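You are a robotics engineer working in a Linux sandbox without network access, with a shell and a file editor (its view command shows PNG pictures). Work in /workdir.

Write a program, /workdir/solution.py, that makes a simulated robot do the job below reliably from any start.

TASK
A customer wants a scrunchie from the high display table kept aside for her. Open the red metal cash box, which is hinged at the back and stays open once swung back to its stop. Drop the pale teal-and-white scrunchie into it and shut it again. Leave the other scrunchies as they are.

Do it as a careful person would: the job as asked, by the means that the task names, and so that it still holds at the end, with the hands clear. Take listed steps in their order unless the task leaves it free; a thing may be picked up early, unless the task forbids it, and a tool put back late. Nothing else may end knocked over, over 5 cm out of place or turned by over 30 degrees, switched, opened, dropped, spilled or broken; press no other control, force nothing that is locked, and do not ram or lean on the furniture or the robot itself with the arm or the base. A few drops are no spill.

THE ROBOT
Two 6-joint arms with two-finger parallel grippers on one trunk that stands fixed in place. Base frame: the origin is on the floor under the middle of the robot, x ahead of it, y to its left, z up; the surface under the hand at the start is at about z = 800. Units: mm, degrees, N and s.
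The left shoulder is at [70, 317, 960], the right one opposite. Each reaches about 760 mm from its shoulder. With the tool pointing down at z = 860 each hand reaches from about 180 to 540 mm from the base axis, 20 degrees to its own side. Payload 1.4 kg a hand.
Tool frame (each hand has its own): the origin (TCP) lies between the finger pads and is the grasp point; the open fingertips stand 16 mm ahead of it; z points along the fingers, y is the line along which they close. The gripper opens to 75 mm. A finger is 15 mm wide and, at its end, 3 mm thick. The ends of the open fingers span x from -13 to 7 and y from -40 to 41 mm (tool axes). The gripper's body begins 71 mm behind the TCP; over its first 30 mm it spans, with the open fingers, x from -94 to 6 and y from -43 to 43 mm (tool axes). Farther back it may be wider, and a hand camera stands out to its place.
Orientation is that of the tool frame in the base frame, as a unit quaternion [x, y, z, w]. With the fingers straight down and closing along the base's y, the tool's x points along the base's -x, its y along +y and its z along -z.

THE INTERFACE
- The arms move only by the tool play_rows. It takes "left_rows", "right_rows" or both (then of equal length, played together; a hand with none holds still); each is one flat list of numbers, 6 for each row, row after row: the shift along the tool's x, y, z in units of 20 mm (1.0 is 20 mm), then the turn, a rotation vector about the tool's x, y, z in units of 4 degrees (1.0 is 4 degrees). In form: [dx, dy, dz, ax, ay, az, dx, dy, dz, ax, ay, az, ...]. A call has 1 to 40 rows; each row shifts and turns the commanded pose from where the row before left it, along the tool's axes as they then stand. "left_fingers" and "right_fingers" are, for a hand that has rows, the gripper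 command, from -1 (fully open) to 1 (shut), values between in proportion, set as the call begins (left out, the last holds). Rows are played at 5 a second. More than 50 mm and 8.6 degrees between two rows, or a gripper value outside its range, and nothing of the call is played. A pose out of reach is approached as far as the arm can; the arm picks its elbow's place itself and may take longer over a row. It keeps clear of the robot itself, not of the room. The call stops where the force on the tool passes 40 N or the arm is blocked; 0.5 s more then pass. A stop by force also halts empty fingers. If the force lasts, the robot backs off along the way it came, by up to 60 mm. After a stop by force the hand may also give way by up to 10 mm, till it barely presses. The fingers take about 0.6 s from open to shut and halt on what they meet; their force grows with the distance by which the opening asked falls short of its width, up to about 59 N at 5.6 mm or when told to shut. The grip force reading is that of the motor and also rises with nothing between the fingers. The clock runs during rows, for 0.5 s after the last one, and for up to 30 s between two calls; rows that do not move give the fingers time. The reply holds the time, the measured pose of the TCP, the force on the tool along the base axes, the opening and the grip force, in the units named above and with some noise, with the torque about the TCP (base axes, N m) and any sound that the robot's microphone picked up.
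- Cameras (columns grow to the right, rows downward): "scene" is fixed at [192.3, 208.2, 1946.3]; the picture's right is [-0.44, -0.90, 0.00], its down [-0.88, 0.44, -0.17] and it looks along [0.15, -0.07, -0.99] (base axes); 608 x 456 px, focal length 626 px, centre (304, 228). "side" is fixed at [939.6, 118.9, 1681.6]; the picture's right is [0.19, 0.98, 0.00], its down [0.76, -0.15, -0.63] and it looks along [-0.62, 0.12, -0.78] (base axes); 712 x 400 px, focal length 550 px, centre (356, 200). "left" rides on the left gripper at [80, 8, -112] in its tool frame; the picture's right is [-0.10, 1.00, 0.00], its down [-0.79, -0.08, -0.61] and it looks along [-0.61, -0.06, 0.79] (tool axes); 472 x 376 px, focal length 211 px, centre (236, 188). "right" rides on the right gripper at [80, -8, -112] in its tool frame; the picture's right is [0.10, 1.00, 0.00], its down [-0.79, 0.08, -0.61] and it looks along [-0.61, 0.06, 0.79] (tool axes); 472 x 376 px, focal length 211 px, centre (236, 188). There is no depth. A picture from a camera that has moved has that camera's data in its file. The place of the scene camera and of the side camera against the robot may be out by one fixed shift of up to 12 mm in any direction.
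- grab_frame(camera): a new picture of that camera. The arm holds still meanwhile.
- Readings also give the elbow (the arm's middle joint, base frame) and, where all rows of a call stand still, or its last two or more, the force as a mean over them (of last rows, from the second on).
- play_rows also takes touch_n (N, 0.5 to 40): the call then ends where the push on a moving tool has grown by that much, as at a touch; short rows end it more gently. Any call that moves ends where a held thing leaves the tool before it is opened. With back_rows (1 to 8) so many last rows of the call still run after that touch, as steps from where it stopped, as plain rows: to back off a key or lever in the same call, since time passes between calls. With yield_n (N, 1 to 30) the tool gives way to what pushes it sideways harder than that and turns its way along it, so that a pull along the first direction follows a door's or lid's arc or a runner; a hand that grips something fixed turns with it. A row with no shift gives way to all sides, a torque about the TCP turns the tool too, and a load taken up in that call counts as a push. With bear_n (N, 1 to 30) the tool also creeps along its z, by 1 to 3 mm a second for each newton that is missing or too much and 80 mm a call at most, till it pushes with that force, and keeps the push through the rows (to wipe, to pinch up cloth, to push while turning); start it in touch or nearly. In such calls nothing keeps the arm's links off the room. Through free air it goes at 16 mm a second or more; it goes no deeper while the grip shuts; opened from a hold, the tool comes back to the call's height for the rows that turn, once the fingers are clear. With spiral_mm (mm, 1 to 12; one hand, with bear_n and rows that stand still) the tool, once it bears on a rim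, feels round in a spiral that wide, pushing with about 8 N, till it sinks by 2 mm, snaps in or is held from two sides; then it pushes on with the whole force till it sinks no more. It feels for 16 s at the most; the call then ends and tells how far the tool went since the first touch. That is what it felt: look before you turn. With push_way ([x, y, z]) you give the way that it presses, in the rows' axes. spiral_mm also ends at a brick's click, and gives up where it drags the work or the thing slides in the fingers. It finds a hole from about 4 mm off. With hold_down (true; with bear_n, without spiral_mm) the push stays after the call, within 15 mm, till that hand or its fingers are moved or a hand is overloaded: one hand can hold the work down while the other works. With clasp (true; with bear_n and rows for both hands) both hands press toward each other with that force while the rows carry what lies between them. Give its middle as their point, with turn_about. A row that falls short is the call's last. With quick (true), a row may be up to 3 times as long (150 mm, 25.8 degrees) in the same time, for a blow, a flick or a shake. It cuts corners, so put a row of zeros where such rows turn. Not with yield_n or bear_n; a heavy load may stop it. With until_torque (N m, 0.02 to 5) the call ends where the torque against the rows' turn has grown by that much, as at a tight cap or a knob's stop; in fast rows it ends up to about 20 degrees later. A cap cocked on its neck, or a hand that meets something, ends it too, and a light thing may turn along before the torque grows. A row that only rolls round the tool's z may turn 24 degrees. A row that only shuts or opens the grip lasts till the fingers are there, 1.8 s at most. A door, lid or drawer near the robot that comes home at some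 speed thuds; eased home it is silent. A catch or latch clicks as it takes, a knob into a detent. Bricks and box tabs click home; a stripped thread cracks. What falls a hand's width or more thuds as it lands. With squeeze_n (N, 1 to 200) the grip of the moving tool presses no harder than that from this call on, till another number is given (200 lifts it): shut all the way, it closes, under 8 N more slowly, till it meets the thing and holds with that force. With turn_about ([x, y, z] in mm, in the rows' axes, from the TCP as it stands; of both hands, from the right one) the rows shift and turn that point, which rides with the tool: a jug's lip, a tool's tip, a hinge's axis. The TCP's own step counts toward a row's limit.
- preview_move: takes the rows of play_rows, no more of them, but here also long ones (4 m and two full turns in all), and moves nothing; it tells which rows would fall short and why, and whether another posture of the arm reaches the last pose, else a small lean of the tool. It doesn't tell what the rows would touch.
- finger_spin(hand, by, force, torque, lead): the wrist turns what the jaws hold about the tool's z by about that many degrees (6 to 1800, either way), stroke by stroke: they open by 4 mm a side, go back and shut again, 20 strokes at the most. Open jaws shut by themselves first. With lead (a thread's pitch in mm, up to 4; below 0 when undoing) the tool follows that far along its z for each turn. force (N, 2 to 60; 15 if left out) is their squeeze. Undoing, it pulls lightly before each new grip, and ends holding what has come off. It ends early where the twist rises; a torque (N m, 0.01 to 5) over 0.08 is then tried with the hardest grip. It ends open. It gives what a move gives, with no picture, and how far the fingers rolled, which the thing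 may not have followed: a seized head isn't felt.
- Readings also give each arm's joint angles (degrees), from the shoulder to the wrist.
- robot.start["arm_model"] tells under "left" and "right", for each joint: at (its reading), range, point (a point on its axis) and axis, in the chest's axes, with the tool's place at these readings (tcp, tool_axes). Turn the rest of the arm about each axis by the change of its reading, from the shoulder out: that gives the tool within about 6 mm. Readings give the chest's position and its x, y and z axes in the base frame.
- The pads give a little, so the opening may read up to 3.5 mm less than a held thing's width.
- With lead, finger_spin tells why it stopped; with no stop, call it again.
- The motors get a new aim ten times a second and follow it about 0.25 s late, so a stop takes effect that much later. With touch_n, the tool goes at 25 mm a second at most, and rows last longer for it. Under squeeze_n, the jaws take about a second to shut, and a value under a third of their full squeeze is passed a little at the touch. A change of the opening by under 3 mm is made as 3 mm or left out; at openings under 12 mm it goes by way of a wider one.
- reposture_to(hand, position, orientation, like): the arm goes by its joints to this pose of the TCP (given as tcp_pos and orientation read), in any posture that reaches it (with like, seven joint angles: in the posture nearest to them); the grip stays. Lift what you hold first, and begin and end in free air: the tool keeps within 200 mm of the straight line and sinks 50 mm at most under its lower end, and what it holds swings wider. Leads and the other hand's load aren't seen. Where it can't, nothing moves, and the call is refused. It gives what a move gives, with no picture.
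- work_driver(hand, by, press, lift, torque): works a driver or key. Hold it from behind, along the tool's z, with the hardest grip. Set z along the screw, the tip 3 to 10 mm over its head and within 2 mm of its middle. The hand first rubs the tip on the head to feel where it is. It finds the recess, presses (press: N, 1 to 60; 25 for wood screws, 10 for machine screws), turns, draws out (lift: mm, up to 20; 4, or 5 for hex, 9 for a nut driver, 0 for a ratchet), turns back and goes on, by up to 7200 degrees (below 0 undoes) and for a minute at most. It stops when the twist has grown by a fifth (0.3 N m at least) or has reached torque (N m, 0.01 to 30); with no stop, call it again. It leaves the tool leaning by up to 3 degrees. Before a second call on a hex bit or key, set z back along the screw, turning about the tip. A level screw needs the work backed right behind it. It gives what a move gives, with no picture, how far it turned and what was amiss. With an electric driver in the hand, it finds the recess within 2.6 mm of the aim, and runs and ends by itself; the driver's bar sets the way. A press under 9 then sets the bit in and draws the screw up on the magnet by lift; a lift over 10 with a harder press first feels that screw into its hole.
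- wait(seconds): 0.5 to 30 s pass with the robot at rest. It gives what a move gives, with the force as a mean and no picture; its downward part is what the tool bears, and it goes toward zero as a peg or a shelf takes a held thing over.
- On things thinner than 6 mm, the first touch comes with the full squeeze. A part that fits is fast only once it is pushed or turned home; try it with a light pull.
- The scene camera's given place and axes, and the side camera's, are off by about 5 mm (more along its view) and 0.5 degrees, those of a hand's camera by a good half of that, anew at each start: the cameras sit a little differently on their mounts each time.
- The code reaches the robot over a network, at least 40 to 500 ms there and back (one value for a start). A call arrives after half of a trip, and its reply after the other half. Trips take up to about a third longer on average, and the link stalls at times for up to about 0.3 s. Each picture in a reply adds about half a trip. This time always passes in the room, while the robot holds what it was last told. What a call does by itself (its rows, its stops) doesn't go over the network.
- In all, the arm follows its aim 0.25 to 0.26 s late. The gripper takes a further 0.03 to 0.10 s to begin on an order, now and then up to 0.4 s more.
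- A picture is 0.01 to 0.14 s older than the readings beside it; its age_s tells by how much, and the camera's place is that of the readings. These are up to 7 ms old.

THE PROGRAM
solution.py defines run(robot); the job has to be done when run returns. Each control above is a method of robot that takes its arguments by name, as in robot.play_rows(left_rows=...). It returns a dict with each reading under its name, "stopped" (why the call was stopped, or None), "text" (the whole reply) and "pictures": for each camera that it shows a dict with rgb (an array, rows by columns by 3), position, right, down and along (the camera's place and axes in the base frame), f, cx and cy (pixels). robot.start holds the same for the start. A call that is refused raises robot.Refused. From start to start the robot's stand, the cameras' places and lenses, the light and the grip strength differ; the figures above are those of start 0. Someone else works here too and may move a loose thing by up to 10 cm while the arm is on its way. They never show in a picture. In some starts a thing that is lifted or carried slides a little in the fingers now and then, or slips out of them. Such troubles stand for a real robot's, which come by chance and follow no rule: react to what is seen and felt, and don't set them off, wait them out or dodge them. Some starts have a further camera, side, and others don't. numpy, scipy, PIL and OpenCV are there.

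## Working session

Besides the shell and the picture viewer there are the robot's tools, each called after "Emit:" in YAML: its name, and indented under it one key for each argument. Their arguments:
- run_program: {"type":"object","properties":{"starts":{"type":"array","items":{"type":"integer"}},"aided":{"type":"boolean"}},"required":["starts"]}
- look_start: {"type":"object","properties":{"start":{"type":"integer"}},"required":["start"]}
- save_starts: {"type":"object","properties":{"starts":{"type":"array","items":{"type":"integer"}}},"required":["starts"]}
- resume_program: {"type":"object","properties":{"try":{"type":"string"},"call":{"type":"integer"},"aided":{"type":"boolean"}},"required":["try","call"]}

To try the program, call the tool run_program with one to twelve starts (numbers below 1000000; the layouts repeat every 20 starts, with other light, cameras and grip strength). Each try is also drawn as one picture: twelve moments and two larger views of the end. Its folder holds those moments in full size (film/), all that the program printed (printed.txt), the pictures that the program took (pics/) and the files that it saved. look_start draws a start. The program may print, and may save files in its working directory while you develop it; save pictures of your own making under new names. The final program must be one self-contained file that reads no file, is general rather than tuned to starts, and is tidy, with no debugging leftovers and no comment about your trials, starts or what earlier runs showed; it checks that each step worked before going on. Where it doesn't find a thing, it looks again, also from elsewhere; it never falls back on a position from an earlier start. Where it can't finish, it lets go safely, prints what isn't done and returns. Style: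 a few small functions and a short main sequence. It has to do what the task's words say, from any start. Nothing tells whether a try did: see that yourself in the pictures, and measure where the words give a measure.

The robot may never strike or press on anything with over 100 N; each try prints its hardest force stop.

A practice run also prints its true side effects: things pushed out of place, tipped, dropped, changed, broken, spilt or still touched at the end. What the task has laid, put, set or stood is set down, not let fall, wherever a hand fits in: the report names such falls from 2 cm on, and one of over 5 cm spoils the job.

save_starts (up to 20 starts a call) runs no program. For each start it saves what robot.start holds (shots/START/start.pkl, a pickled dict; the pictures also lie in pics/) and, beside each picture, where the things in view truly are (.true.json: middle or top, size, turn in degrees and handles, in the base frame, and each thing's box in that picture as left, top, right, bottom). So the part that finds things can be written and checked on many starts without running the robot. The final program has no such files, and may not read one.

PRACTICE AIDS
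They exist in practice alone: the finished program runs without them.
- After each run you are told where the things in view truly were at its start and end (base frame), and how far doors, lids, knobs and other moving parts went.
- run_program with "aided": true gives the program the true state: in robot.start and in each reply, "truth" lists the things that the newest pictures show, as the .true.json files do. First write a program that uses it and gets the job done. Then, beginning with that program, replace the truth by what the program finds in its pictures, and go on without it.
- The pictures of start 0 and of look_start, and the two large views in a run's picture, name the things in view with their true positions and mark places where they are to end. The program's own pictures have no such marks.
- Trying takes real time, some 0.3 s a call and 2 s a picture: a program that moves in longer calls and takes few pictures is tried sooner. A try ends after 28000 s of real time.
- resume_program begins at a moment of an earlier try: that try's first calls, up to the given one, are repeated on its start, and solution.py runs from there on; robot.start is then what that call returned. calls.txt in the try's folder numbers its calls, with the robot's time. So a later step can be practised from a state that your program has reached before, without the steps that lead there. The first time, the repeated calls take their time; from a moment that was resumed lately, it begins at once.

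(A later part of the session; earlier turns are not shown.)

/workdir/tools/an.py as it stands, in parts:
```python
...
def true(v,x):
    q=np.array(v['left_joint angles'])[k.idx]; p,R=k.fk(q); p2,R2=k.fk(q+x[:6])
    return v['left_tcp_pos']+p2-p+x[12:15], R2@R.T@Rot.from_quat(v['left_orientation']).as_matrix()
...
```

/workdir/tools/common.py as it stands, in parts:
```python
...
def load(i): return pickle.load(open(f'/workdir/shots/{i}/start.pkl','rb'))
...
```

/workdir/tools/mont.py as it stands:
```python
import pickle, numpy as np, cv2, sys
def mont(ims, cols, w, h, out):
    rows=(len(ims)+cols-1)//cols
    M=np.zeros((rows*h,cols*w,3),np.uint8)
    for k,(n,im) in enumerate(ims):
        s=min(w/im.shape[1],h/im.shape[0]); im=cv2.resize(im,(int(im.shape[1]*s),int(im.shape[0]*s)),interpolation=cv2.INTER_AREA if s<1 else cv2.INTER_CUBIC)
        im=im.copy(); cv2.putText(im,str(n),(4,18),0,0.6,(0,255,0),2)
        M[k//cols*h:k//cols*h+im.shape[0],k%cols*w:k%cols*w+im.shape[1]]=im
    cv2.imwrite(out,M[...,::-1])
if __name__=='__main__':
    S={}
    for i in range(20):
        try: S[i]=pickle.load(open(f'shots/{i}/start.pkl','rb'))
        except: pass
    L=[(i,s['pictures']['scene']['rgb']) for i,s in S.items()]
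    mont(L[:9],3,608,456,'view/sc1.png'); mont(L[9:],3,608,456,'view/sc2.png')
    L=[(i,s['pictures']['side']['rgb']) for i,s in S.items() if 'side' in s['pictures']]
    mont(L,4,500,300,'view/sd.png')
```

```bash
cd /workdir/tools && cat common.py kin.py steps.py shape.py shape2.py fing.py an.py
```

```text
import pickle, json, glob, numpy as np, cv2
def load(i): return pickle.load(open(f'/workdir/shots/{i}/start.pkl','rb'))
def truth(i):
    T={}
    for f in glob.glob(f'/workdir/shots/{i}/pics/*.true.json'):
        for t in json.load(open(f))['things']: T[(t['name'],tuple(t['centre']))]=t
    return list(T.values())
def proj(p,X):
    d=np.asarray(X,float)-np.asarray(p['position']); z=d@np.asarray(p['along'])
    return np.stack([p['cx']+p['f']*(d@np.asarray(p['right']))/z,p['cy']+p['f']*(d@np.asarray(p['down']))/z],-1)
def ray(p,u,v):
    d=np.asarray(p['along'])+np.asarray(p['right'])*(u-p['cx'])/p['f']+np.asarray(p['down'])*(v-p['cy'])/p['f']; return d/np.linalg.norm(d)
def crop(p,X,r=170,size=500):
    u,v=proj(p,X); z=(np.asarray(X)-p['position'])@p['along']; h=r*p['f']/z
    s=size/2/h
    M=np.array([[s,0,size/2-s*u],[0,s,size/2-s*v]])
    return cv2.warpAffine(p['rgb'],M,(size,size),flags=cv2.INTER_CUBIC)
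def loadpic(path):
    p=json.load(open(path.replace('.png','.json')))
    for k in('position','right','down','along'): p[k]=np.array(p[k])
    p['rgb']=cv2.imread(path)[...,::-1].copy(); return p
def zoom(im,x0,y0,x1,y1,s,gamma=1.0,grid=20):
    M=np.array([[s,0,-s*x0],[0,s,-s*y0]],float)
    o=cv2.warpAffine(im,M,(int((x1-x0)*s),int((y1-y0)*s)),flags=cv2.INTER_CUBIC)
    o=(255*(o/255.)**gamma).astype(np.uint8)
    if grid:
        for x in range((x0+grid-1)//grid*grid,x1,grid):
            cv2.line(o,(int((x-x0)*s),0),(int((x-x0)*s),8),(0,255,255),1); cv2.putText(o,str(x),(int((x-x0)*s)-10,20),0,0.4,(0,255,255),1)
        for y in range((y0+grid-1)//grid*grid,y1,grid):
            cv2.line(o,(0,int((y-y0)*s)),(8,int((y-y0)*s)),(0,255,255),1); cv2.putText(o,str(y),(10,int((y-y0)*s)+4),0,0.4,(0,255,255),1)
    return o
def save(path,im): cv2.imwrite(path,im[...,::-1])
import numpy as np
from scipy.spatial.transform import Rotation as Rot
from scipy.optimize import least_squares
class Kin:
    def __init__(s,start,hand='left'):
        m=start['arm_model'][hand]; s.idx=[0,1,3,4,5,6]
        s.at=np.array(m['at'])[s.idx]; s.rng=np.array(m['range'])[s.idx]
        s.pt=np.array(m['point'])[s.idx]+start['chest position']; s.ax=np.array(m['axis'])[s.idx]
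        s.ax/=np.linalg.norm(s.ax,axis=1)[:,None]
        s.tcp=np.array(m['tcp'])+start['chest position']; s.R=Rot.from_matrix(np.array(m['tool_axes']).T).as_matrix()
    def fk(s,q,full=False):
        R=np.eye(3); t=np.zeros(3); P=[];A=[]
        for a,p,d in zip(s.ax,s.pt,np.radians(np.asarray(q)-s.at)):
            P.append(R@p+t);A.append(R@a)
            r=Rot.from_rotvec(a*d).as_matrix(); t=t+R@(p-r@p); R=R@r
        if full: return R@s.tcp+t,R@s.R,np.array(P),np.array(A)
        return R@s.tcp+t,R@s.R
    def ik(s,p,R,q0=None):
        q0=s.at if q0 is None else q0
        def res(q):
            a,b=s.fk(q); return np.r_[a-p,200*Rot.from_matrix(b@R.T).as_rotvec()]
        r=least_squares(res,np.clip(q0,s.rng[:,0]+1e-3,s.rng[:,1]-1e-3),bounds=(s.rng[:,0],s.rng[:,1]))
        return r.x,np.linalg.norm(r.fun)
def tool(yaw,pitch,roll):
    """yaw: heading, pitch: below horizontal (90 = down), roll about tool z"""
    R0=np.array([[-1,0,0],[0,1,0],[0,0,-1.]])
    return Rot.from_euler('z',yaw,degrees=True).as_matrix()@Rot.from_euler('y',pitch-90,degrees=True).as_matrix()@R0@Rot.from_euler('z',roll,degrees=True).as_matrix()
from common import *
from mont import mont
import sys
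run=glob.glob(f'/workdir/runs/{sys.argv[1]}*')[0]; a,b=int(sys.argv[2]),int(sys.argv[3])
box=[int(v) for v in sys.argv[4].split(',')] if len(sys.argv)>4 else (130,60,330,260)
H=sorted(glob.glob(run+'/pics/*left.png'))[1:][a:b]; S=sorted(glob.glob(run+'/pics/*side.png'))[1:][a:b]
c=np.array([t for t in truth(int(run.split('start')[1])%20) if t['name']=='cash box'][0]['centre'])
L=[(f[-12:-4],zoom(loadpic(f)['rgb'],*box,400/(box[2]-box[0]),.6,0)) for f in H]+[(f[-12:-4],crop(loadpic(f),c+[0,0,90],190,400)) for f in S]
mont(L,len(H),400,400,'../view/a.png')
from common import *
from scipy.optimize import least_squares
from scipy.spatial.transform import Rotation as Rot
from scipy.spatial import ConvexHull
from scipy.ndimage import map_coordinates, gaussian_filter1d
np.set_printoptions(precision=2,suppress=True,linewidth=200)
S0=dict(d0=75,w0=119,c0=4,d1=80,w1=125,c1=4,z2=76,d2=78,w2=122,c2=4,z3=86,d3=66,w3=110,c3=4,off=1)
def ring(d,w,c,z): return [(sx*(d-a),sy*(w-b),z) for sx in(1,-1) for sy in(1,-1) for a,b in((0,c),(c,0))]
def verts(s): return np.array(ring(s['d0'],s['w0'],s['c0'],0)+ring(s['d1'],s['w1'],s['c1'],53)+ring(s['d2'],s['w2'],s['c2'],s['z2'])+ring(s['d3'],s['w3'],s['c3'],s['z3']))+[s['off'],0,0]
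def adj(p,x):
    q=dict(p); R=Rot.from_rotvec(np.radians(x[3:])).as_matrix()
    q['position']=p['position']+x[:3]
    for k in('right','down','along'): q[k]=R@p[k]
    return q
def magenta(rgb):
    L=np.log(rgb.astype(np.float32)+12); return L[...,0]-L[...,1]-np.abs(L[...,1]-L[...,2])*1.0
def gmask(p,w):
    m=np.zeros(p['rgb'].shape[:2],np.uint8)
    if p['rgb'].shape[1]==472:
        if w>40:
            for P in ([(168,158),(186,158),(190,300),(60,300),(60,265),(140,205)],[(278,150),(296,150),(318,178),(410,265),(410,300),(294,300)]): cv2.fillPoly(m,[np.array(P)],1)
        else: cv2.fillPoly(m,[np.array([(222,152),(240,152),(310,250),(310,300),(155,300),(155,250)])],1)
        m[258:]=1
    return m
def search(p,X,rad,feat,mask):
    uv=proj(p,X)-0.5; h=ConvexHull(uv).vertices; out=[]
    for a,b in zip(h,np.roll(h,-1)):
        e=uv[b]-uv[a]; L=np.linalg.norm(e)
        if L<4: continue
        n=np.array([e[1],-e[0]])/L
        for t in (np.arange(int(L/4))+.5)/int(L/4):
            c=proj(p,X[a]*(1-t)+X[b]*t)-.5
            s=np.arange(-rad-3,rad+3.1,0.5); P=c+s[:,None]*n
            if P.min()<1 or P[:,0].max()>feat.shape[1]-2 or P[:,1].max()>feat.shape[0]-2: continue
            if mask[P[:,1].astype(int),P[:,0].astype(int)].any(): continue
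            T=np.array([-n[1],n[0]])
            col=np.mean([np.stack([map_coordinates(p['rgb'][...,k].astype(np.float32) if 0 else p['f32'][k],(P+T*o).T[::-1],order=1) for k in range(3)],1) for o in(-1.5,-.5,.5,1.5)],0)
            f=np.clip(magenta(col),0,0.7); g=f[:-12]-f[12:]+f[2:-10]-f[10:-2]; i=np.argmax(g)+6
            if g[i-6]<0.3: continue
            ci,co=col[i-6:i-3].mean(0),col[i+4:i+7].mean(0); v=ci-co
            al=np.clip((col[i-4:i+5]-co)@v/(v@v),0,1); pos=s[i-4]-.25+al.sum()*.5
            out.append((a,b,t,*n,*(c+pos*n)))
    return np.array(out)
def resid(p,X,m):
    a,b,t=m[:,0].astype(int),m[:,1].astype(int),m[:,2:3]
    return ((proj(p,X[a]*(1-t)+X[b]*t)-.5-m[:,5:7])*m[:,3:5]).sum(1)
Rb=Rot.from_euler('z',11,degrees=True).as_matrix()
def world(s,c): return verts(s)@Rb.T+c
def fit(it,s,rads=(16,12,8,5,3,3)):
    X=world(s,it['c'])
    for rad in rads:
        m=search(adj(it['p'],it['x']),X,rad,it['feat'],it['mask']); it['m']=m
        it['x']=least_squares(lambda x:np.r_[resid(adj(it['p'],x),X,m),x/it['sig']],it['x'],loss='soft_l1' if rad>6 else 'cauchy',f_scale=max(.5,rad/6)).x
def item(name,p,c,w,hand):
    p['f32']=[p['rgb'][...,k].astype(np.float32) for k in range(3)]
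    return dict(name=name,p=p,c=np.array(c,float),x=np.zeros(6),feat=magenta(p['rgb']),mask=gmask(p,w),sig=np.array([8,8,8,4,4,4.]) if hand else np.array([8,8,8,.5,.5,.5]))
def draw(it,s,z=2):
    q=adj(it['p'],it['x']); im=cv2.resize(it['p']['rgb'],None,fx=z,fy=z,interpolation=cv2.INTER_CUBIC); im=(255*(im/255.)**.7).astype(np.uint8)
    X=world(s,it['c']); uv=proj(q,X)*z-.5; o=[0,1,3,2,6,7,5,4]
    o=[0,1,5,4,6,7,3,2]
    for r in range(4): cv2.polylines(im,[np.int32(uv[r*8:r*8+8][o]*16)],True,(0,255,255),1,cv2.LINE_AA,4)
    for u in it['m'][:,5:7]: cv2.circle(im,tuple(np.int32((u+.5)*z)),1,(0,255,0),-1)
    return im
if __name__=='__main__':
    items=[]
    for run in('002_start12','003_start4'):
        for f in sorted(glob.glob(f'../runs/{run}/pics/*left.png'))[1:]:
            n=run[:3]+f[-13:-9]; items.append(item(n,loadpic(f),[457,243,800],0 if n in('002/019','003/013','003/015','003/017','003/020') else 75,True))
    for i in (0,2,3,5,6,7,9,11,12,13,14,17,18):
        st=load(i); c=[t for t in truth(i) if t['name']=='cash box'][0]['centre'][:2]+[800]
        for cam in('scene','side'): items.append(item(f'{i}{cam}',st['pictures'][cam],c,0,False))
    s=dict(S0); K=list(s)
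    for rnd in range(3):
        for it in items: fit(it,s,(16,12,8,5,3,3) if rnd==0 else (4,3))
        def res(x):
            ss=dict(zip(K,x)); r=[(x[:len(K)]-np.array(list(S0.values())))/10,[(ss['w1']-125)*20]]
            for k,it in enumerate(items):
                e=x[len(K)+6*k:][:6]; r+=[resid(adj(it['p'],e),world(ss,it['c']),it['m']),e/it['sig']]
            return np.concatenate(r)
        x=least_squares(res,np.r_[[s[k] for k in K],np.ravel([it['x'] for it in items])],loss='cauchy',f_scale=.5,max_nfev=12,x_scale='jac').x
        s=dict(zip(K,x)); print({k:round(float(v),1) for k,v in s.items()})
        for k,it in enumerate(items): it['x']=x[len(K)+6*k:][:6]
    for it in items:
        r=resid(adj(it['p'],it['x']),world(s,it['c']),it['m']); print(it['name'],it['x'],len(r),round(np.median(abs(r)),2),round(np.mean(abs(r)<1),2))
    pickle.dump((s,items),open('../view/shape.pkl','wb'))
    from mont import mont
    mont([(it['name'],draw(it,s)[:560,150:850]) for it in [items[k] for k in(0,2,3,5,9,12)]],3,660,528,'../view/a.png')
from common import *
from shape import adj, gmask, ring
from scipy.optimize import least_squares
from scipy.spatial.transform import Rotation as Rot
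from scipy.spatial import ConvexHull
np.set_printoptions(precision=2,suppress=True,linewidth=200)
S0=dict(d0=75.7,w0=117.5,c0=3,d1=83,w1=125,c1=4.5,z2=77.4,d2=81,w2=123,c2=5,z3=84,d3=70,w3=112,c3=4,dk=-85,zk=32)
def verts(s): return np.array(ring(s['d0'],s['w0'],s['c0'],0)+ring(s['d1'],s['w1'],s['c1'],53)+ring(s['d2'],s['w2'],s['c2'],s['z2'])+ring(s['d3'],s['w3'],s['c3'],s['z3'])+[(s['dk'],0,s['zk'])])
def redness(rgb):
    L=np.log(rgb+12.); return L[...,0]-L[...,1]-np.abs(L[...,1]-L[...,2])
def profiles(img,c,n,s):
    T=n[:,::-1]*[-1,1]
    P=c[:,None]+s[None,:,None]*n[:,None]
    return np.mean([cv2.remap(img,(P+T[:,None]*o).astype(np.float32),None,cv2.INTER_LINEAR,borderValue=np.nan) for o in(-1.5,-.5,.5,1.5)],0)
def search(p,X,rad,mask,Rb):
    uv=proj(p,X)-0.5; h=ConvexHull(uv[:32]).vertices; E=[(a,b,0) for a,b in zip(h,np.roll(h,-1))]
    if p['rgb'].shape[1]==472:
        hs={frozenset(e[:2]) for e in E}
        for a,b,lo in((20,22,12),(17,21,9)):
            nn=np.cross(X[b]-X[a],X[lo]-X[a]); nn*=np.sign(nn@(X[a]-X[:32].mean(0))); v=p['position']-(X[a]+X[b])/2
            if nn@v/np.linalg.norm(nn)/np.linalg.norm(v)>0.12 and frozenset((a,b)) not in hs:
                e=uv[b]-uv[a]; 
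                if np.array([e[1],-e[0]])@(uv[lo]-uv[a])>0: a,b=b,a
                E.append((a,b,1))
    rows=[]
    for a,b,k in E:
        e=uv[b]-uv[a]; L=np.linalg.norm(e); N=int(min(L,600)/4)
        rows+=[(a,b,(i+.5)/N,e[1]/L,-e[0]/L,k) for i in range(N)]
    m=np.array(rows); a,b,t,n=m[:,0].astype(int),m[:,1].astype(int),m[:,2:3],m[:,3:5]
    c=proj(p,X[a]*(1-t)+X[b]*t)-.5; s=np.arange(-rad-3,rad+3.1,.5)
    img=p['rgb'].astype(np.float32); img[mask>0]=np.nan
    col=profiles(img,c,n,s); col[(c.min(1)<rad+4)|(c[:,0]>img.shape[1]-rad-5)]=np.nan
    ok=np.isfinite(col).all((1,2)); m,c,n,col=m[ok],c[ok],n[ok],col[ok]
    f=np.clip(redness(col),0,.7); f=np.where(m[:,5:6]>0,-np.log(col[...,0]+12),f)
    g=np.where(m[:,5:6]>0,2*(f[:,4:-8]-f[:,8:-4]),f[:,:-12]-f[:,12:]+f[:,2:-10]-f[:,10:-2])
    i=g.argmax(1); ok=g.max(1)>.3
    W=col[np.arange(len(m))[:,None],i[:,None]+np.arange(13)]
    inner=m[:,5]>0
    ci=np.where(inner[:,None],W[:,1:4].mean(1),W[:,:3].mean(1)); co=np.where(inner[:,None],W[:,9:11].mean(1),W[:,10:].mean(1)); v=ci-co
    al=np.clip(((W[:,2:11]-co[:,None])*v[:,None]).sum(2)/((v*v).sum(1)[:,None]+1e-6),0,1)
    pos=s[i+2]-.25+al.sum(1)*.5
    out=np.c_[m[:,:5],c+pos[:,None]*n][ok]
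    if p['rgb'].shape[1]==472:
        u=uv[32]; z=(X[32]-p['position'])@p['along']; r=p['f']*11/z
        v=p['position']-X[32]; cosv=-(v@Rb[:,0])/np.linalg.norm(v)
        R=int(r*1.6+rad); x0,y0=int(u[0])-R,int(u[1])-R
        if cosv>.45 and x0>0 and y0>0 and not mask[int(u[1]),int(u[0])]:
            sub=p['rgb'][y0:y0+2*R,x0:x0+2*R].astype(float); gm=(redness(sub)<.45)&(mask[y0:y0+2*R,x0:x0+2*R]==0)
            N,lab,st,ce=cv2.connectedComponentsWithStats(gm.astype(np.uint8))
            cand=[k for k in range(1,N) if .35<st[k,4]/(np.pi*r*r)<1.3 and st[k,0]>0 and st[k,1]>0 and st[k,0]+st[k,2]<2*R and st[k,1]+st[k,3]<2*R]
            if cand:
                e=ce[cand[0]]+[x0,y0]; out=np.r_[out,[[32,32,0,1,0,*e],[32,32,0,0,1,*e]]*3]
    return out
def resid(p,X,m):
    a,b,t=m[:,0].astype(int),m[:,1].astype(int),m[:,2:3]
    return ((proj(p,X[a]*(1-t)+X[b]*t)-.5-m[:,5:7])*m[:,3:5]).sum(1)
def rob(r,c): return np.sign(r)*c*np.sqrt(np.log1p((r/c)**2))
Rb=Rot.from_euler('z',11,degrees=True).as_matrix()
def world(s,c): return verts(s)@Rb.T+c
def fit(it,s,rads):
    X=world(s,it['c'])
    for rad in rads:
        m=search(adj(it['p'],it['x']),X,rad,it['mask'],Rb); it['m']=m
        it['x']=least_squares(lambda x:np.r_[rob(resid(adj(it['p'],x),X,m),max(.6,rad/4))/max(1,rad/4),x/it['sig']],it['x']).x
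def item(name,p,c,w,hand):
    return dict(name=name,p=p,c=np.array(c,float),x=np.zeros(6),mask=gmask(p,w),sig=np.array([6,6,6,2.5,2.5,2.5]) if hand else np.array([8,8,8,.5,.5,.5]))
def draw(it,s,z=2):
    q=adj(it['p'],it['x']); im=cv2.resize(it['p']['rgb'],None,fx=z,fy=z,interpolation=cv2.INTER_CUBIC); im=(255*(im/255.)**.7).astype(np.uint8)
    X=world(s,it['c']); uv=proj(q,X)*z-.5; o=[0,1,5,4,6,7,3,2]
    for r in range(4): cv2.polylines(im,[np.int32(uv[r*8:r*8+8][o]*16)],True,(0,255,255),1,cv2.LINE_AA,4)
    for u in it['m'][:,5:7]: cv2.circle(im,tuple(np.int32((u+.5)*z)),1,(0,255,0),-1)
    return im
if __name__=='__main__':
    items=[]
    for run in('002_start12','003_start4'):
        for f in sorted(glob.glob(f'../runs/{run}/pics/*left.png'))[1:]:
            n=run[:3]+f[-13:-9]; items.append(item(n,loadpic(f),[457,243,800],0 if n in('002/019','003/013','003/015','003/017','003/020') else 75,True))
    for i in (0,2,3,6,13,17,18):
        st=load(i); c=[t for t in truth(i) if t['name']=='cash box'][0]['centre'][:2]+[800]
        for cam in('scene','side'): items.append(item(f'{i}{cam}',st['pictures'][cam],c,0,False))
    s=dict(S0); K=list(s)
    for rnd in range(4):
        for it in items: fit(it,s,(16,12,10,8,5,3,3) if rnd==0 else (4,3))
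        def one(x,e,it): return np.r_[resid(adj(it['p'],e),world(dict(zip(K,x)),it['c']),it['m'])]
        for gn in range(4):
            x=np.array([s[k] for k in K]); sg=np.array([.01 if k=='w1' else 4 for k in K]); H=np.diag(1/sg**2); g=(x-np.array(list(S0.values())))/sg**2; keep=[]
            for it in items:
                e=it['x']; r=one(x,e,it); w=1/(1+(r/.6)**2)
                A=np.array([(one(x+.01*u,e,it)-r)/.01 for u in np.eye(len(K))]).T; B=np.array([(one(x,e+.01*u,it)-r)/.01 for u in np.eye(6)]).T
                Hb=np.linalg.inv(B.T*w@B+np.diag(1/it['sig']**2)); gb=B.T@(w*r)+e/it['sig']**2; C=A.T*w@B
                H+=A.T*w@A-C@Hb@C.T; g+=A.T@(w*r)-C@Hb@gb; keep.append((Hb,gb,C))
            dx=-np.linalg.solve(H,g); s=dict(zip(K,x+dx))
            for it,(Hb,gb,C) in zip(items,keep): it['x']=it['x']-Hb@(gb+C.T@dx)
        print({k:round(float(v),1) for k,v in s.items()})
    for it in items:
        r=resid(adj(it['p'],it['x']),world(s,it['c']),it['m']); print(it['name'],it['x'],len(r),round(np.median(abs(r)),2),round(np.mean(abs(r)<1),2),(it['m'][:,0]==32).any())
    pickle.dump((s,items),open('../view/shape.pkl','wb'))
    from mont import mont
    mont([(it['name'],draw(it,s)[:560,150:850]) for it in [items[k] for k in(2,4,5,9,12,15)]],3,660,528,'../view/a.png')
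from shape2 import *
import os
# symmetric finger outline: inner face's far edge (x,z) at y=37.5, and the outer edge (x,y,z)
F0=np.array([ -2,16, -9,9, -20,-8, -42,-37,   41,15, 44,0, 47,-14, 53,-36, 58,-54.])
def segs(F,w=37.5):
    I=np.array([(x,w,z) for x,z in F[:8].reshape(-1,2)]); O=np.array([(8,y+w-37.5,z) for y,z in F[8:].reshape(-1,2)])
    X=np.r_[I,O,I*[1,-1,1],O*[1,-1,1]]
    E=[(i+1,i) for i in range(3)]+[(i,i+1) for i in range(4,8)]
    E+=[(b+9,a+9) for a,b in E]
    return X,E
def toolcam(r,p,hand):
    R=Rot.from_quat(r[hand+'_orientation']).as_matrix(); c=dict(p); c['position']=R.T@(p['position']-r[hand+'_tcp_pos'])
    for k in('right','down','along'): c[k]=R.T@p[k]
    return c
def fsearch(p,X,E,rad):
    uv=proj(p,X)-.5; rows=[]
    for a,b in E:
        e=uv[b]-uv[a]; L=np.linalg.norm(e); N=max(1,int(L/3))
        rows+=[(a,b,(i+.5)/N,e[1]/L,-e[0]/L) for i in range(N)]
    m=np.array(rows); a,b,t,n=m[:,0].astype(int),m[:,1].astype(int),m[:,2:3],m[:,3:5]
    c=proj(p,X[a]*(1-t)+X[b]*t)-.5; s=np.arange(-rad-3,rad+3.1,.5)
    col=profiles(p['rgb'].astype(np.float32),c,n,s); f=np.log(col.max(2)+25)
    g=f[:,9:-3]-f[:,3:-9]; i=g.argmax(1); ok=g.max(1)>.3
    W=col[np.arange(len(m))[:,None],i[:,None]+np.arange(13)]
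    ci,co=W[:,:3].mean(1),W[:,10:].mean(1); v=ci-co
    al=np.clip(((W[:,2:11]-co[:,None])*v[:,None]).sum(2)/((v*v).sum(1)[:,None]+1e-6),0,1)
    return np.c_[m,c+(s[i+2]-.25+al.sum(1)*.5)[:,None]*n][ok]
if __name__=='__main__':
    items=[]
    for i in range(40):
        if not os.path.exists(f'../shots/{i}/start.pkl'): continue
        s=load(i)
        for h in('left','right'):
            if h=='left' and s['left_tcp_pos'][1]>600: continue
            items.append(dict(name=f'{i}{h}',p=toolcam(s,s['pictures'][h],h),x=np.zeros(6)))
    for run,k in(('002_start12',2),('003_start4',1)):
        L=pickle.load(open(f'../runs/{run}/log.pkl','rb')); V=[]
        for r in L[1:]:
            if 'left_tcp_pos' in r: last=r
            elif 'left' in r['pictures']: V.append(toolcam(last,r['pictures']['left'],'left'))
        for j in(0,k): items.append(dict(name=run,p=V[j],x=np.zeros(6)))
    sig=np.array([3,3,3,.3,.3,.3]); F=F0.copy()
    for rnd in range(7):
        X,E=segs(F)
        for it in items:
            if rnd<3: it['x']=np.zeros(6)
            for rad in((10,7,4) if rnd<3 else (3,)):
                m=it['m']=fsearch(adj(it['p'],it['x']),X,E,rad)
                it['x']=least_squares(lambda x:np.r_[rob(resid(adj(it['p'],x),X,m),max(.6,rad/4))/max(2,rad/2),x/sig],it['x']).x
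        for gn in range(3):
            H=np.eye(len(F))/9; g=(F-F0)/9; keep=[]
            for it in items:
                one=lambda F,e:resid(adj(it['p'],e),segs(F)[0],it['m'])
                e=it['x']; r=one(F,e); w=1/(1+(r/(2 if rnd<2 else .6))**2)/4
                A=np.array([(one(F+.01*u,e)-r)/.01 for u in np.eye(len(F))]).T; B=np.array([(one(F,e+.01*u)-r)/.01 for u in np.eye(6)]).T
                Hb=np.linalg.inv(B.T*w@B+np.diag(1/sig**2)); gb=B.T@(w*r)+e/sig**2; C=A.T*w@B
                H+=A.T*w@A-C@Hb@C.T; g+=A.T@(w*r)-C@Hb@gb; keep.append((Hb,gb,C))
            dx=-np.linalg.solve(H,g); F=F+dx
            for it,(Hb,gb,C) in zip(items,keep): it['x']=it['x']-Hb@(gb+C.T@dx)
    print(np.round(F,1).tolist()); X,E=segs(F)
    xs=np.array([it['x'] for it in items]); print(xs.mean(0),xs.std(0))
    for h in('left','right'): print(h,np.mean([it['x'] for it in items if h in it['name']],0))
    for it in items[:6]+items[-4:]:
        r=resid(adj(it['p'],it['x']),X,it['m']); print(it['name'],it['x'],len(r),round(np.median(abs(r)),2),round(np.mean(abs(r)<1),2))
    from mont import mont
    L=[]
    for it in items[:2]+items[-3::2]:
        im=zoom(it['p']['rgb'],90,140,390,280,3,.6,0); uv=(proj(adj(it['p'],it['x']),X)-.5-[90,140])*3
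        for a,b in E: cv2.line(im,tuple(np.int32(uv[a])),tuple(np.int32(uv[b])),(0,255,255),1)
        L.append((it['name'],im))
    mont(L,2,900,420,'../view/a.png')
from fing import *
from kin import Kin
import sys
np.set_printoptions(precision=1)
S,_=pickle.load(open('../view/shape.pkl','rb'))
FX,FE=segs(np.array([-1.7, 15.6, -9.7, 9.3, -20.9, -5.8, -41.2, -37.5, 38.4, 14.5, 41.2, 0.1, 43.8, -14.5, 53.0, -36.3, 60.0, -53.2]))
def views(run):
    L=pickle.load(open(glob.glob(f'../runs/{run}*/log.pkl')[0],'rb')); V=[]
    for r in L[1:]:
        if 'left_tcp_pos' in r: last=r
        elif 'left' in r['pictures']: V.append((last,r['pictures']['left']))
    return L,V
L,V=views('002'); L4,V4=views('004'); k=Kin(L[0]); c=np.array([457,243,800.])
def true(v,x):
    q=np.array(v['left_joint angles'])[k.idx]; p,R=k.fk(q); p2,R2=k.fk(q+x[:6])
    return v['left_tcp_pos']+p2-p+x[12:15], R2@R.T@Rot.from_quat(v['left_orientation']).as_matrix()
def cam(v,p,x):
    t=adj(toolcam(v,p,'left'),x[6:12]); P,R=true(v,x); t['position']=P+R@t['position']
    for a in('right','down','along'): t[a]=R@t[a]
    return t
use=V[:5]+V4[:2]; x=np.r_[-1,-.8,1,-1.7,-2.4,.4,-1.3,3.6,3.5,0,0,0,-2,0,0]; sig=np.r_[[2]*6,[3]*3,[.3]*3,[5]*3]; X=world(S,c)
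for rad in(6,4,3,3):
    M=[search(cam(v,p,x),X,rad,gmask(p,75),Rb) for v,p in use]; Fm=[fsearch(adj(toolcam(v,p,'left'),x[6:12]),FX,FE,rad) for v,p in use]
    x=least_squares(lambda x:np.concatenate([rob(resid(cam(v,p,x),X,m),.7) for (v,p),m in zip(use,M)]+[rob(resid(adj(toolcam(v,p,'left'),x[6:12]),FX,m),.7)/2 for (v,p),m in zip(use,Fm)]+[x/sig]),x).x
print(x,[round(np.median(abs(resid(cam(v,p,x),X,m))),2) for (v,p),m in zip(use,M)])
for v,p in V4:
    P,R=true(v,x); print('tip',Rb.T@(P+R@[3,-37.5,16]-c),'read',Rb.T@(v['left_tcp_pos']+Rot.from_quat(v['left_orientation']).as_matrix()@[3,-37.5,16]-c))
ims=[]
for v,p in V4[1:4]:
    q=cam(v,p,x); im=zoom(p['rgb'],150,110,230,200,8,.6,0)
    def line(A,col): cv2.polylines(im,[np.int32((proj(q,np.array(A)@Rb.T+c)-.5-[150,110])*8)],False,col,1)
    line([(-83,35,59),(-89.5,35,59),(-89.5,-35,59),(-83,-35,59)],(0,255,0)); line([(-83,35,66),(-89.5,35,66),(-89.5,-35,66),(-83,-35,66)],(0,255,255)); line([(-83.2,60,53),(-83.2,-60,53)],(255,255,0))
    ims.append(im)
save('../view/a.png',np.hstack(ims))
```

View /workdir/start0/pics/000_side.png

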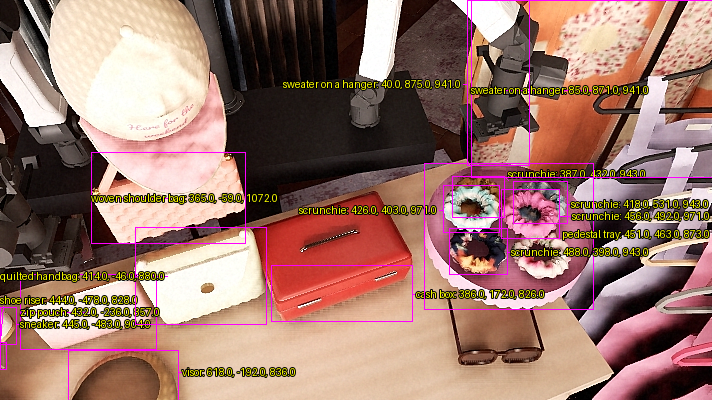

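```bash
cd /workdir && cat runs/008_start12/printed.txt | cut -c1-260 | head -50; ls runs/008_start12 runs/008_start12/pics; cat start0/pics/000_side.true.json 2>/dev/null | head -50; python3 -c "
import json,glob
for f in glob.glob('shots/12/pics/*.true.json'):
    print(f)
    for t in json.load(open(f))['things']:
        if 'cash' in t['name'] or 'scrun' in t['name']: print(t)
"
```

```text
t 2.2 err [-0.5  2.1 -0.7] F [-2.0, -0.5, -2.8] w 75.1 0.1 stop None
t 5.9 err [-4.1  0.9 -1.6] F [-7.1, 2.6, -2.4] w 38.1 0.0 stop None
t 7.4 err [ 1.  -0.6  5.6] F [0.24, 0.07, 1.91] w 38.1 0.2 stop None
t 9.4 err [ 0.4 -1.1  5.4] F [0.22, 0.17, 2.86] w 38.1 0.1 stop None
   TIP [-15.2   8.6  86.3] [([457.0, 243.0, 827.0], -79.0, 0, None), ([455.0, 243.0, 876.0], None, None, -0.0)]
t 11.9 err [-1.3 -1.9  6.2] F [-0.83, -0.1, 2.09] w 0.0 41.7 stop None
   TIP [ 0.7  8.2 93.6] [([458.0, 243.0, 827.0], -79.0, 0, None), ([455.0, 243.0, 876.0], None, None, -0.0)]
t 14.1 err [-2.2 -1.9 -0.3] F [-5.07, 1.01, -0.92] w 0.0 41.6 stop None
   TIP [ 3.7  8.5 94.3] [([458.0, 243.0, 827.0], -79.0, 0, None), ([455.0, 243.0, 876.0], None, None, -0.0)]
[-0.03, -0.05, 0.02]
t 16.2 err [-2.  -1.6  1. ] F [-5.78, 1.8, -1.72] w 0.0 41.4 stop None
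   TIP [  8.3   8.7 102.5] [([458.0, 243.0, 827.0], -79.0, 0, None), ([455.0, 243.0, 876.0], None, None, -0.0)]
[0.01, -0.06, 0.02]
t 18.4 err [-2.1 -0.5  1. ] F [-5.4, 1.19, -1.42] w 0.0 42.1 stop None
   TIP [ 13.3   9.9 108.8] [([458.0, 243.0, 827.0], -79.0, 0, None), ([455.0, 243.0, 876.0], None, None, -0.0)]
[-0.04, -0.07, 0.05]
t 20.5 err [-2.  -0.9  1.6] F [-6.12, 1.07, -1.74] w 0.0 42.0 stop None
   TIP [ 18.9   9.5 115.4] [([458.0, 243.0, 827.0], -79.0, 0, None), ([455.0, 243.0, 876.0], None, None, -0.0)]
[-0.01, -0.07, 0.08]
t 23.2 err [-1.3  0.3  2.2] F [-5.6, 0.44, -1.82] w 0.0 42.0 stop None
   TIP [ 32.3  10.5 126.4] [([458.0, 243.0, 827.0], -79.0, 0, None), ([455.0, 243.0, 876.0], None, None, -0.0)]
[0.02, -0.07, 0.04]
t 25.9 err [-1.2  0.7  1.7] F [-6.8, 0.73, -1.91] w 0.0 42.0 stop None
   TIP [ 46.4  10.9 133.9] [([458.0, 243.0, 827.0], -79.0, 0, None), ([455.0, 243.0, 876.0], None, None, -0.0)]
[0.0, -0.05, 0.03]
t 28.6 err [-0.5 -0.4  2.9] F [-6.28, 0.94, -2.0] w 0.0 41.6 stop None
   TIP [ 62.2   9.7 140.6] [([458.0, 243.0, 827.0], -79.0, 0, None), ([455.0, 243.0, 876.0], None, None, -0.0)]
[-0.01, -0.03, 0.06]
t 31.3 err [-1.9  0.   2.6] F [-8.38, 0.82, -2.86] w 0.0 41.4 stop None
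   TIP [ 76.9  10.3 143. ] [([458.0, 243.0, 827.0], -79.0, 0, None), ([455.0, 243.0, 876.0], None, None, -0.0)]
[0.02, -0.08, 0.03]
t 34.9 err [-1.7  0.3  2.4] F [-5.99, 0.6, -2.11] w 25.9 0.0 stop None
   TIP [ 64.5  10.7 139.6] [([458.0, 243.0, 827.0], -79.0, 0, None), ([455.0, 243.0, 876.0], None, None, -0.0)]
t 36.9 err [-2.1  1.3  4.2] F [-8.11, 1.12, -3.78] w 25.9 0.1 stop None
   TIP [ 64.3  11.7 201.4] [([458.0, 243.0, 827.0], -79.0, 0, None), ([455.0, 243.0, 876.0], None, None, -0.0)]
runs/008_start12:
calls.txt
film
film.png
log.pkl
pics
printed.txt
solution.py

runs/008_start12/pics:
000_left.json
000_left.png
000_right.json
000_right.png
000_scene.json
000_scene.png
000_side.json
000_side.png
006_left.json
006_left.png
007_side.json
007_side.png
010_left.json
010_left.png
011_side.json
011_side.png
013_left.json
013_left.png
014_side.json
014_side.png
016_left.json
016_left.png
017_side.json
017_side.png
020_left.json
020_left.png
021_side.json
021_side.png
023_left.json
023_left.png
024_side.json
024_side.png
026_left.json
026_left.png
027_side.json
027_side.png
030_left.json
030_left.png
031_side.json
031_side.png
034_left.json
034_left.png
035_side.json
035_side.png
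037_left.json
037_left.png
038_side.json
038_side.png
041_left.json
041_left.png
042_side.json
042_side.png
044_left.json
044_left.png
045_side.json
045_side.png
shots/12/pics/000_side.true.json
{'name': 'scrunchie', 'centre': [497.0, 473.0, 971.0], 'size': [88.0, 84.0, 28.0], 'yaw': -10.0, 'tilt': 1, 'foot_top_z': [957.0, 986.0], 'box': [315, 299, 373, 355]}
{'name': 'cash box', 'centre': [457.0, 243.0, 826.0], 'size': [250.0, 168.0, 53.0], 'yaw': -79.0, 'tilt': 0, 'foot_top_z': [800.0, 853.0], 'box': [300, 201, 413, 298]}
{'name': 'scrunchie', 'centre': [458.0, 502.0, 943.0], 'size': [88.0, 84.0, 28.0], 'yaw': -110.0, 'tilt': 0, 'foot_top_z': [929.0, 957.0], 'box': [342, 320, 399, 375]}
{'name': 'scrunchie', 'centre': [489.0, 601.0, 943.0], 'size': [88.0, 84.0, 28.0], 'yaw': -160.0, 'tilt': 0, 'foot_top_z': [929.0, 957.0], 'box': [333, 382, 383, 400]}
{'name': 'scrunchie', 'centre': [526.0, 563.0, 971.0], 'size': [88.0, 84.0, 28.0], 'yaw': -60.0, 'tilt': 1, 'foot_top_z': [957.0, 986.0], 'box': [300, 355, 361, 400]}
shots/12/pics/000_scene.true.json
{'name': 'scrunchie', 'centre': [497.0, 473.0, 971.0], 'size': [88.0, 84.0, 28.0], 'yaw': -10.0, 'tilt': 1, 'foot_top_z': [957.0, 986.0], 'box': [86, 234, 142, 291]}
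{'name': 'cash box', 'centre': [457.0, 243.0, 826.0], 'size': [250.0, 168.0, 53.0], 'yaw': -79.0, 'tilt': 0, 'foot_top_z': [800.0, 853.0], 'box': [190, 169, 331, 305]}
{'name': 'scrunchie', 'centre': [458.0, 502.0, 943.0], 'size': [88.0, 84.0, 28.0], 'yaw': -110.0, 'tilt': 0, 'foot_top_z': [929.0, 957.0], 'box': [84, 265, 140, 320]}
{'name': 'scrunchie', 'centre': [489.0, 601.0, 943.0], 'size': [88.0, 84.0, 28.0], 'yaw': -160.0, 'tilt': 0, 'foot_top_z': [929.0, 957.0], 'box': [21, 273, 78, 329]}
{'name': 'scrunchie', 'centre': [526.0, 563.0, 971.0], 'size': [88.0, 84.0, 28.0], 'yaw': -60.0, 'tilt': 1, 'foot_top_z': [957.0, 986.0], 'box': [27, 241, 85, 298]}
shots/12/pics/000_right.true.json
{'name': 'scrunchie', 'centre': [497.0, 473.0, 971.0], 'size': [88.0, 84.0, 28.0], 'yaw': -10.0, 'tilt': 1, 'foot_top_z': [957.0, 986.0]}
{'name': 'cash box', 'centre': [457.0, 243.0, 826.0], 'size': [250.0, 168.0, 53.0], 'yaw': -79.0, 'tilt': 0, 'foot_top_z': [800.0, 853.0]}
{'name': 'scrunchie', 'centre': [458.0, 502.0, 943.0], 'size': [88.0, 84.0, 28.0], 'yaw': -110.0, 'tilt': 0, 'foot_top_z': [929.0, 957.0]}
{'name': 'scrunchie', 'centre': [489.0, 601.0, 943.0], 'size': [88.0, 84.0, 28.0], 'yaw': -160.0, 'tilt': 0, 'foot_top_z': [929.0, 957.0]}
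{'name': 'scrunchie', 'centre': [526.0, 563.0, 971.0], 'size': [88.0, 84.0, 28.0], 'yaw': -60.0, 'tilt': 1, 'foot_top_z': [957.0, 986.0]}
shots/12/pics/000_left.true.json
{'name': 'scrunchie', 'centre': [497.0, 473.0, 971.0], 'size': [88.0, 84.0, 28.0], 'yaw': -10.0, 'tilt': 1, 'foot_top_z': [957.0, 986.0]}
{'name': 'cash box', 'centre': [457.0, 243.0, 826.0], 'size': [250.0, 168.0, 53.0], 'yaw': -79.0, 'tilt': 0, 'foot_top_z': [800.0, 853.0], 'box': [0, 249, 108, 320]}
{'name': 'scrunchie', 'centre': [458.0, 502.0, 943.0], 'size': [88.0, 84.0, 28.0], 'yaw': -110.0, 'tilt': 0, 'foot_top_z': [929.0, 957.0], 'box': [115, 373, 144, 376]}
{'name': 'scrunchie', 'centre': [489.0, 601.0, 943.0], 'size': [88.0, 84.0, 28.0], 'yaw': -160.0, 'tilt': 0, 'foot_top_z': [929.0, 957.0]}
{'name': 'scrunchie', 'centre': [526.0, 563.0, 971.0], 'size': [88.0, 84.0, 28.0], 'yaw': -60.0, 'tilt': 1, 'foot_top_z': [957.0, 986.0]}
```

```bash
cd /workdir/tools && python3 steps.py 008 0 3 110,60,350,300; cat ../runs/008_start12/calls.txt | head -20; python3 - <<'E'
import pickle
L=pickle.load(open('../runs/008_start12/log.pkl','rb'))
for t in L[0]['truth']:
    if 'cash' in t['name']: print(t)
E
```

```text
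1 2.2 s play_rows
2 5.9 s play_rows
3 7.4 s play_rows
4 9.4 s play_rows
5 9.6 s grab_frame
6 9.8 s grab_frame
7 11.9 s play_rows
8 12.1 s grab_frame
9 12.3 s grab_frame
10 14.1 s play_rows
11 14.2 s grab_frame
12 14.4 s grab_frame
13 16.2 s play_rows
14 16.3 s grab_frame
15 16.7 s grab_frame
16 18.4 s play_rows
17 18.5 s grab_frame
18 18.8 s grab_frame
19 20.5 s play_rows
20 20.6 s grab_frame
{'name': 'cash box', 'centre': [457.0, 243.0, 826.0], 'size': [250.0, 168.0, 53.0], 'yaw': -79.0, 'tilt': 0, 'foot_top_z': [800.0, 853.0]}
```

View /workdir/view/a.png

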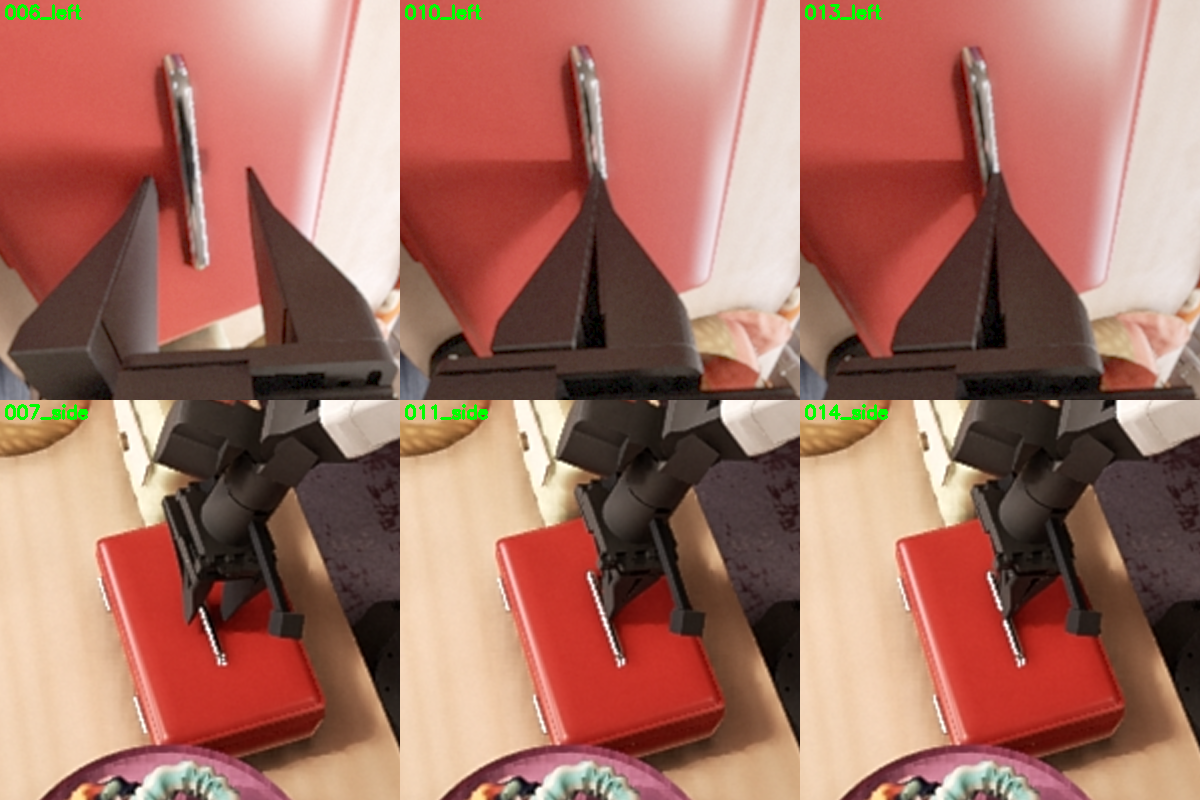

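```bash
cd /workdir && cut -c1-220 runs/007_start12/printed.txt; tail -22 runs/007_start12/solution.py; cd tools; python3 steps.py 007 0 5 130,60,330,260
```

```text
t 2.2 err [-0.3  1.7 -0.7] F [-0.9, 0.0, -1.6] w 75.1 0.1 stop None
t 6.1 err [-0.5  0.1  2.1] F [-0.2, 1.1, 3.2] w 75.1 0.0 stop None
t 7.8 err [2.6 0.  4.2] F [0.51, 1.15, 2.11] w 75.1 0.2 stop None
t 9.4 err [ 1.1 -0.8  2. ] F [0.2, 0.08, 2.74] w 75.1 0.1 stop None
t 12.1 err [-5.9  1.1 -4.8] F [-3.98, 0.02, 0.15] w 75.1 0.1 stop None
   TIP [-82.3  26.5  47.3] [([457.0, 243.0, 827.0], -79.0, 0, None), ([455.0, 243.0, 876.0], None, None, -0.0)]
t 14.0 err [ -9.4   0.3 -11.4] F [-3.25, -0.32, 0.11] w 75.1 0.1 stop None
   TIP [-81.8  26.5  46.6] [([457.0, 243.0, 827.0], -79.0, 0, None), ([455.0, 243.0, 876.0], None, None, -0.0)]
[-0.03, 0.03, 0.06] [23.0, -8.5, 0.0, 162.0, -26.6, 105.9, -70.6]
t 16.1 err [-13.   -0.6 -17.6] F [-2.01, -2.95, -1.35] w 75.1 0.0 stop None
   TIP [-81.7  26.7  46.6] [([457.0, 243.0, 827.0], -79.0, 0, None), ([455.0, 243.0, 876.0], None, None, -0.0)]
[-0.07, 0.08, 0.05] [22.8, -8.5, 0.0, 162.0, -26.6, 105.6, -71.2]
t 18.2 err [-16.5  -0.3 -24. ] F [-3.7, -2.13, 1.3] w 75.1 0.0 stop None
   TIP [-81.2  28.1  46.4] [([457.0, 243.0, 827.0], -79.0, 0, None), ([455.0, 243.0, 876.0], None, None, -0.0)]
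[-0.05, 0.3, 0.04] [22.7, -8.4, 0.0, 162.1, -26.9, 105.7, -72.1]
t 20.3 err [-16.1   0.5 -25.1] F [-4.6, -1.19, 2.22] w 75.1 0.1 stop None
   TIP [-76.   28.9  51.4] [([462.0, 244.0, 827.0], -80.0, 0, None), ([460.0, 244.0, 876.0], None, None, -0.0)]
[-0.04, 0.25, 0.0] [22.4, -8.3, 0.0, 162.2, -28.6, 106.1, -72.9]
t 22.4 err [-18.1   1.3 -30.7] F [-2.53, -1.51, -0.81] w 75.1 0.5 stop None
   TIP [-74.2  30.4  52.2] [([464.0, 245.0, 827.0], -81.0, 0, None), ([462.0, 245.0, 876.0], None, None, 0.0)]
[0.05, 0.2, 0.06] [22.1, -8.1, 0.0, 162.3, -29.4, 106.0, -73.7]
t 24.5 err [-20.7   1.5 -37. ] F [-2.28, -1.83, -1.13] w 75.1 0.3 stop None
   TIP [-73.2  31.3  52.3] [([465.0, 246.0, 827.0], -81.0, 0, None), ([463.0, 245.0, 877.0], None, None, 0.0)]
[0.03, 0.18, 0.09] [21.9, -7.9, 0.0, 162.6, -30.2, 105.8, -74.3]
t 26.7 err [-21.2   3.  -40.3] F [-2.28, -0.98, -2.09] w 75.1 0.3 stop None
   TIP [-69.7  33.2  55.6] [([467.0, 247.0, 828.0], -82.0, 1, None), ([466.0, 247.0, 878.0], None, None, 0.1)]
[-0.01, 0.16, 0.03] [21.9, -7.6, 0.0, 162.7, -31.4, 106.8, -75.1]
t 28.8 err [-22.1   4.3 -43.7] F [-0.45, -1.98, -5.91] w 75.1 0.5 stop None
   TIP [-66.8  34.9  58.8] [([469.0, 248.0, 829.0], -82.0, 2, None), ([468.0, 248.0, 879.0], None, None, 0.1)]
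[0.0, 0.15, 0.09] [21.6, -7.7, 0.0, 162.9, -32.6, 106.9, -76.1]
t 30.8 err [-20.8   5.8 -43.5] F [-2.2, -1.2, -3.68] w 75.1 0.0 stop None
   TIP [-61.3  36.3  65.5] [([472.0, 249.0, 832.0], -83.0, 4, None), ([474.0, 250.0, 882.0], None, None, 0.1)]
[0.04, 0.15, 0.12] [21.4, -7.6, 0.0, 163.0, -34.6, 107.7, -77.2]
t 32.9 err [-20.1   6.1 -44.5] F [-3.16, -0.52, -2.82] w 75.1 0.2 stop None
   TIP [-57.   36.8  71.3] [([474.0, 250.0, 835.0], -83.0, 7, None), ([478.0, 251.0, 885.0], None, None, 0.0)]
[0.03, 0.19, 0.06] [21.3, -7.6, 0.0, 163.1, -36.3, 108.2, -78.4]
        R=tool(11,phi,90)@Rot.from_euler('y',-12,degrees=True).as_matrix()
        return B(x,y,z)-R@[3,-w/2,16],R
    def lid(th,s,phi,w=75,y=22,u=167.5):
        t,f=np.radians(th),np.radians(phi)
        return P(84.5-u*np.cos(t)+s*np.cos(f),y,54+u*np.sin(t)-s*np.sin(f),phi,w)
    def tip():
        m,M=a.meas(); v=m+M@[3,-a.last['left_width']/2,16]-B(0,0,0); return np.array([v@d,v@l,v[2]])
    def show(cams=('left','side')):
        for cam in cams: r=a.pic(cam)
        print('   TIP',tip(),[(t['centre'],t.get('yaw'),t.get('tilt'),t.get('now')) for t in r['truth'] if 'cash' in t['name']])
def run(robot):
    setup(robot)
    a.go([210,470,1050],tool(10,80,0))
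    a.go(*P(-130,60,150,55))
    a.go(*P(-125,45,70,40),still=2)
    a.go(*P(-100,24,50,35),still=3)
    a.go(*P(-76,24,52,35),step=4,still=3); show(('left',))
    p,R=a.p,a.R; W=p+R@[-44,0,-240]; ax=B(0,1,0)-B(0,0,0)
    for k in range(1,11):
        D=Rot.from_rotvec(-ax*np.radians(1.7*k)).as_matrix()
        a.go(W+D@(p-W),D@R,step=3,still=2); show(); print(a.last['left_moment'],a.last['left_joint angles'])
    a.save()
```

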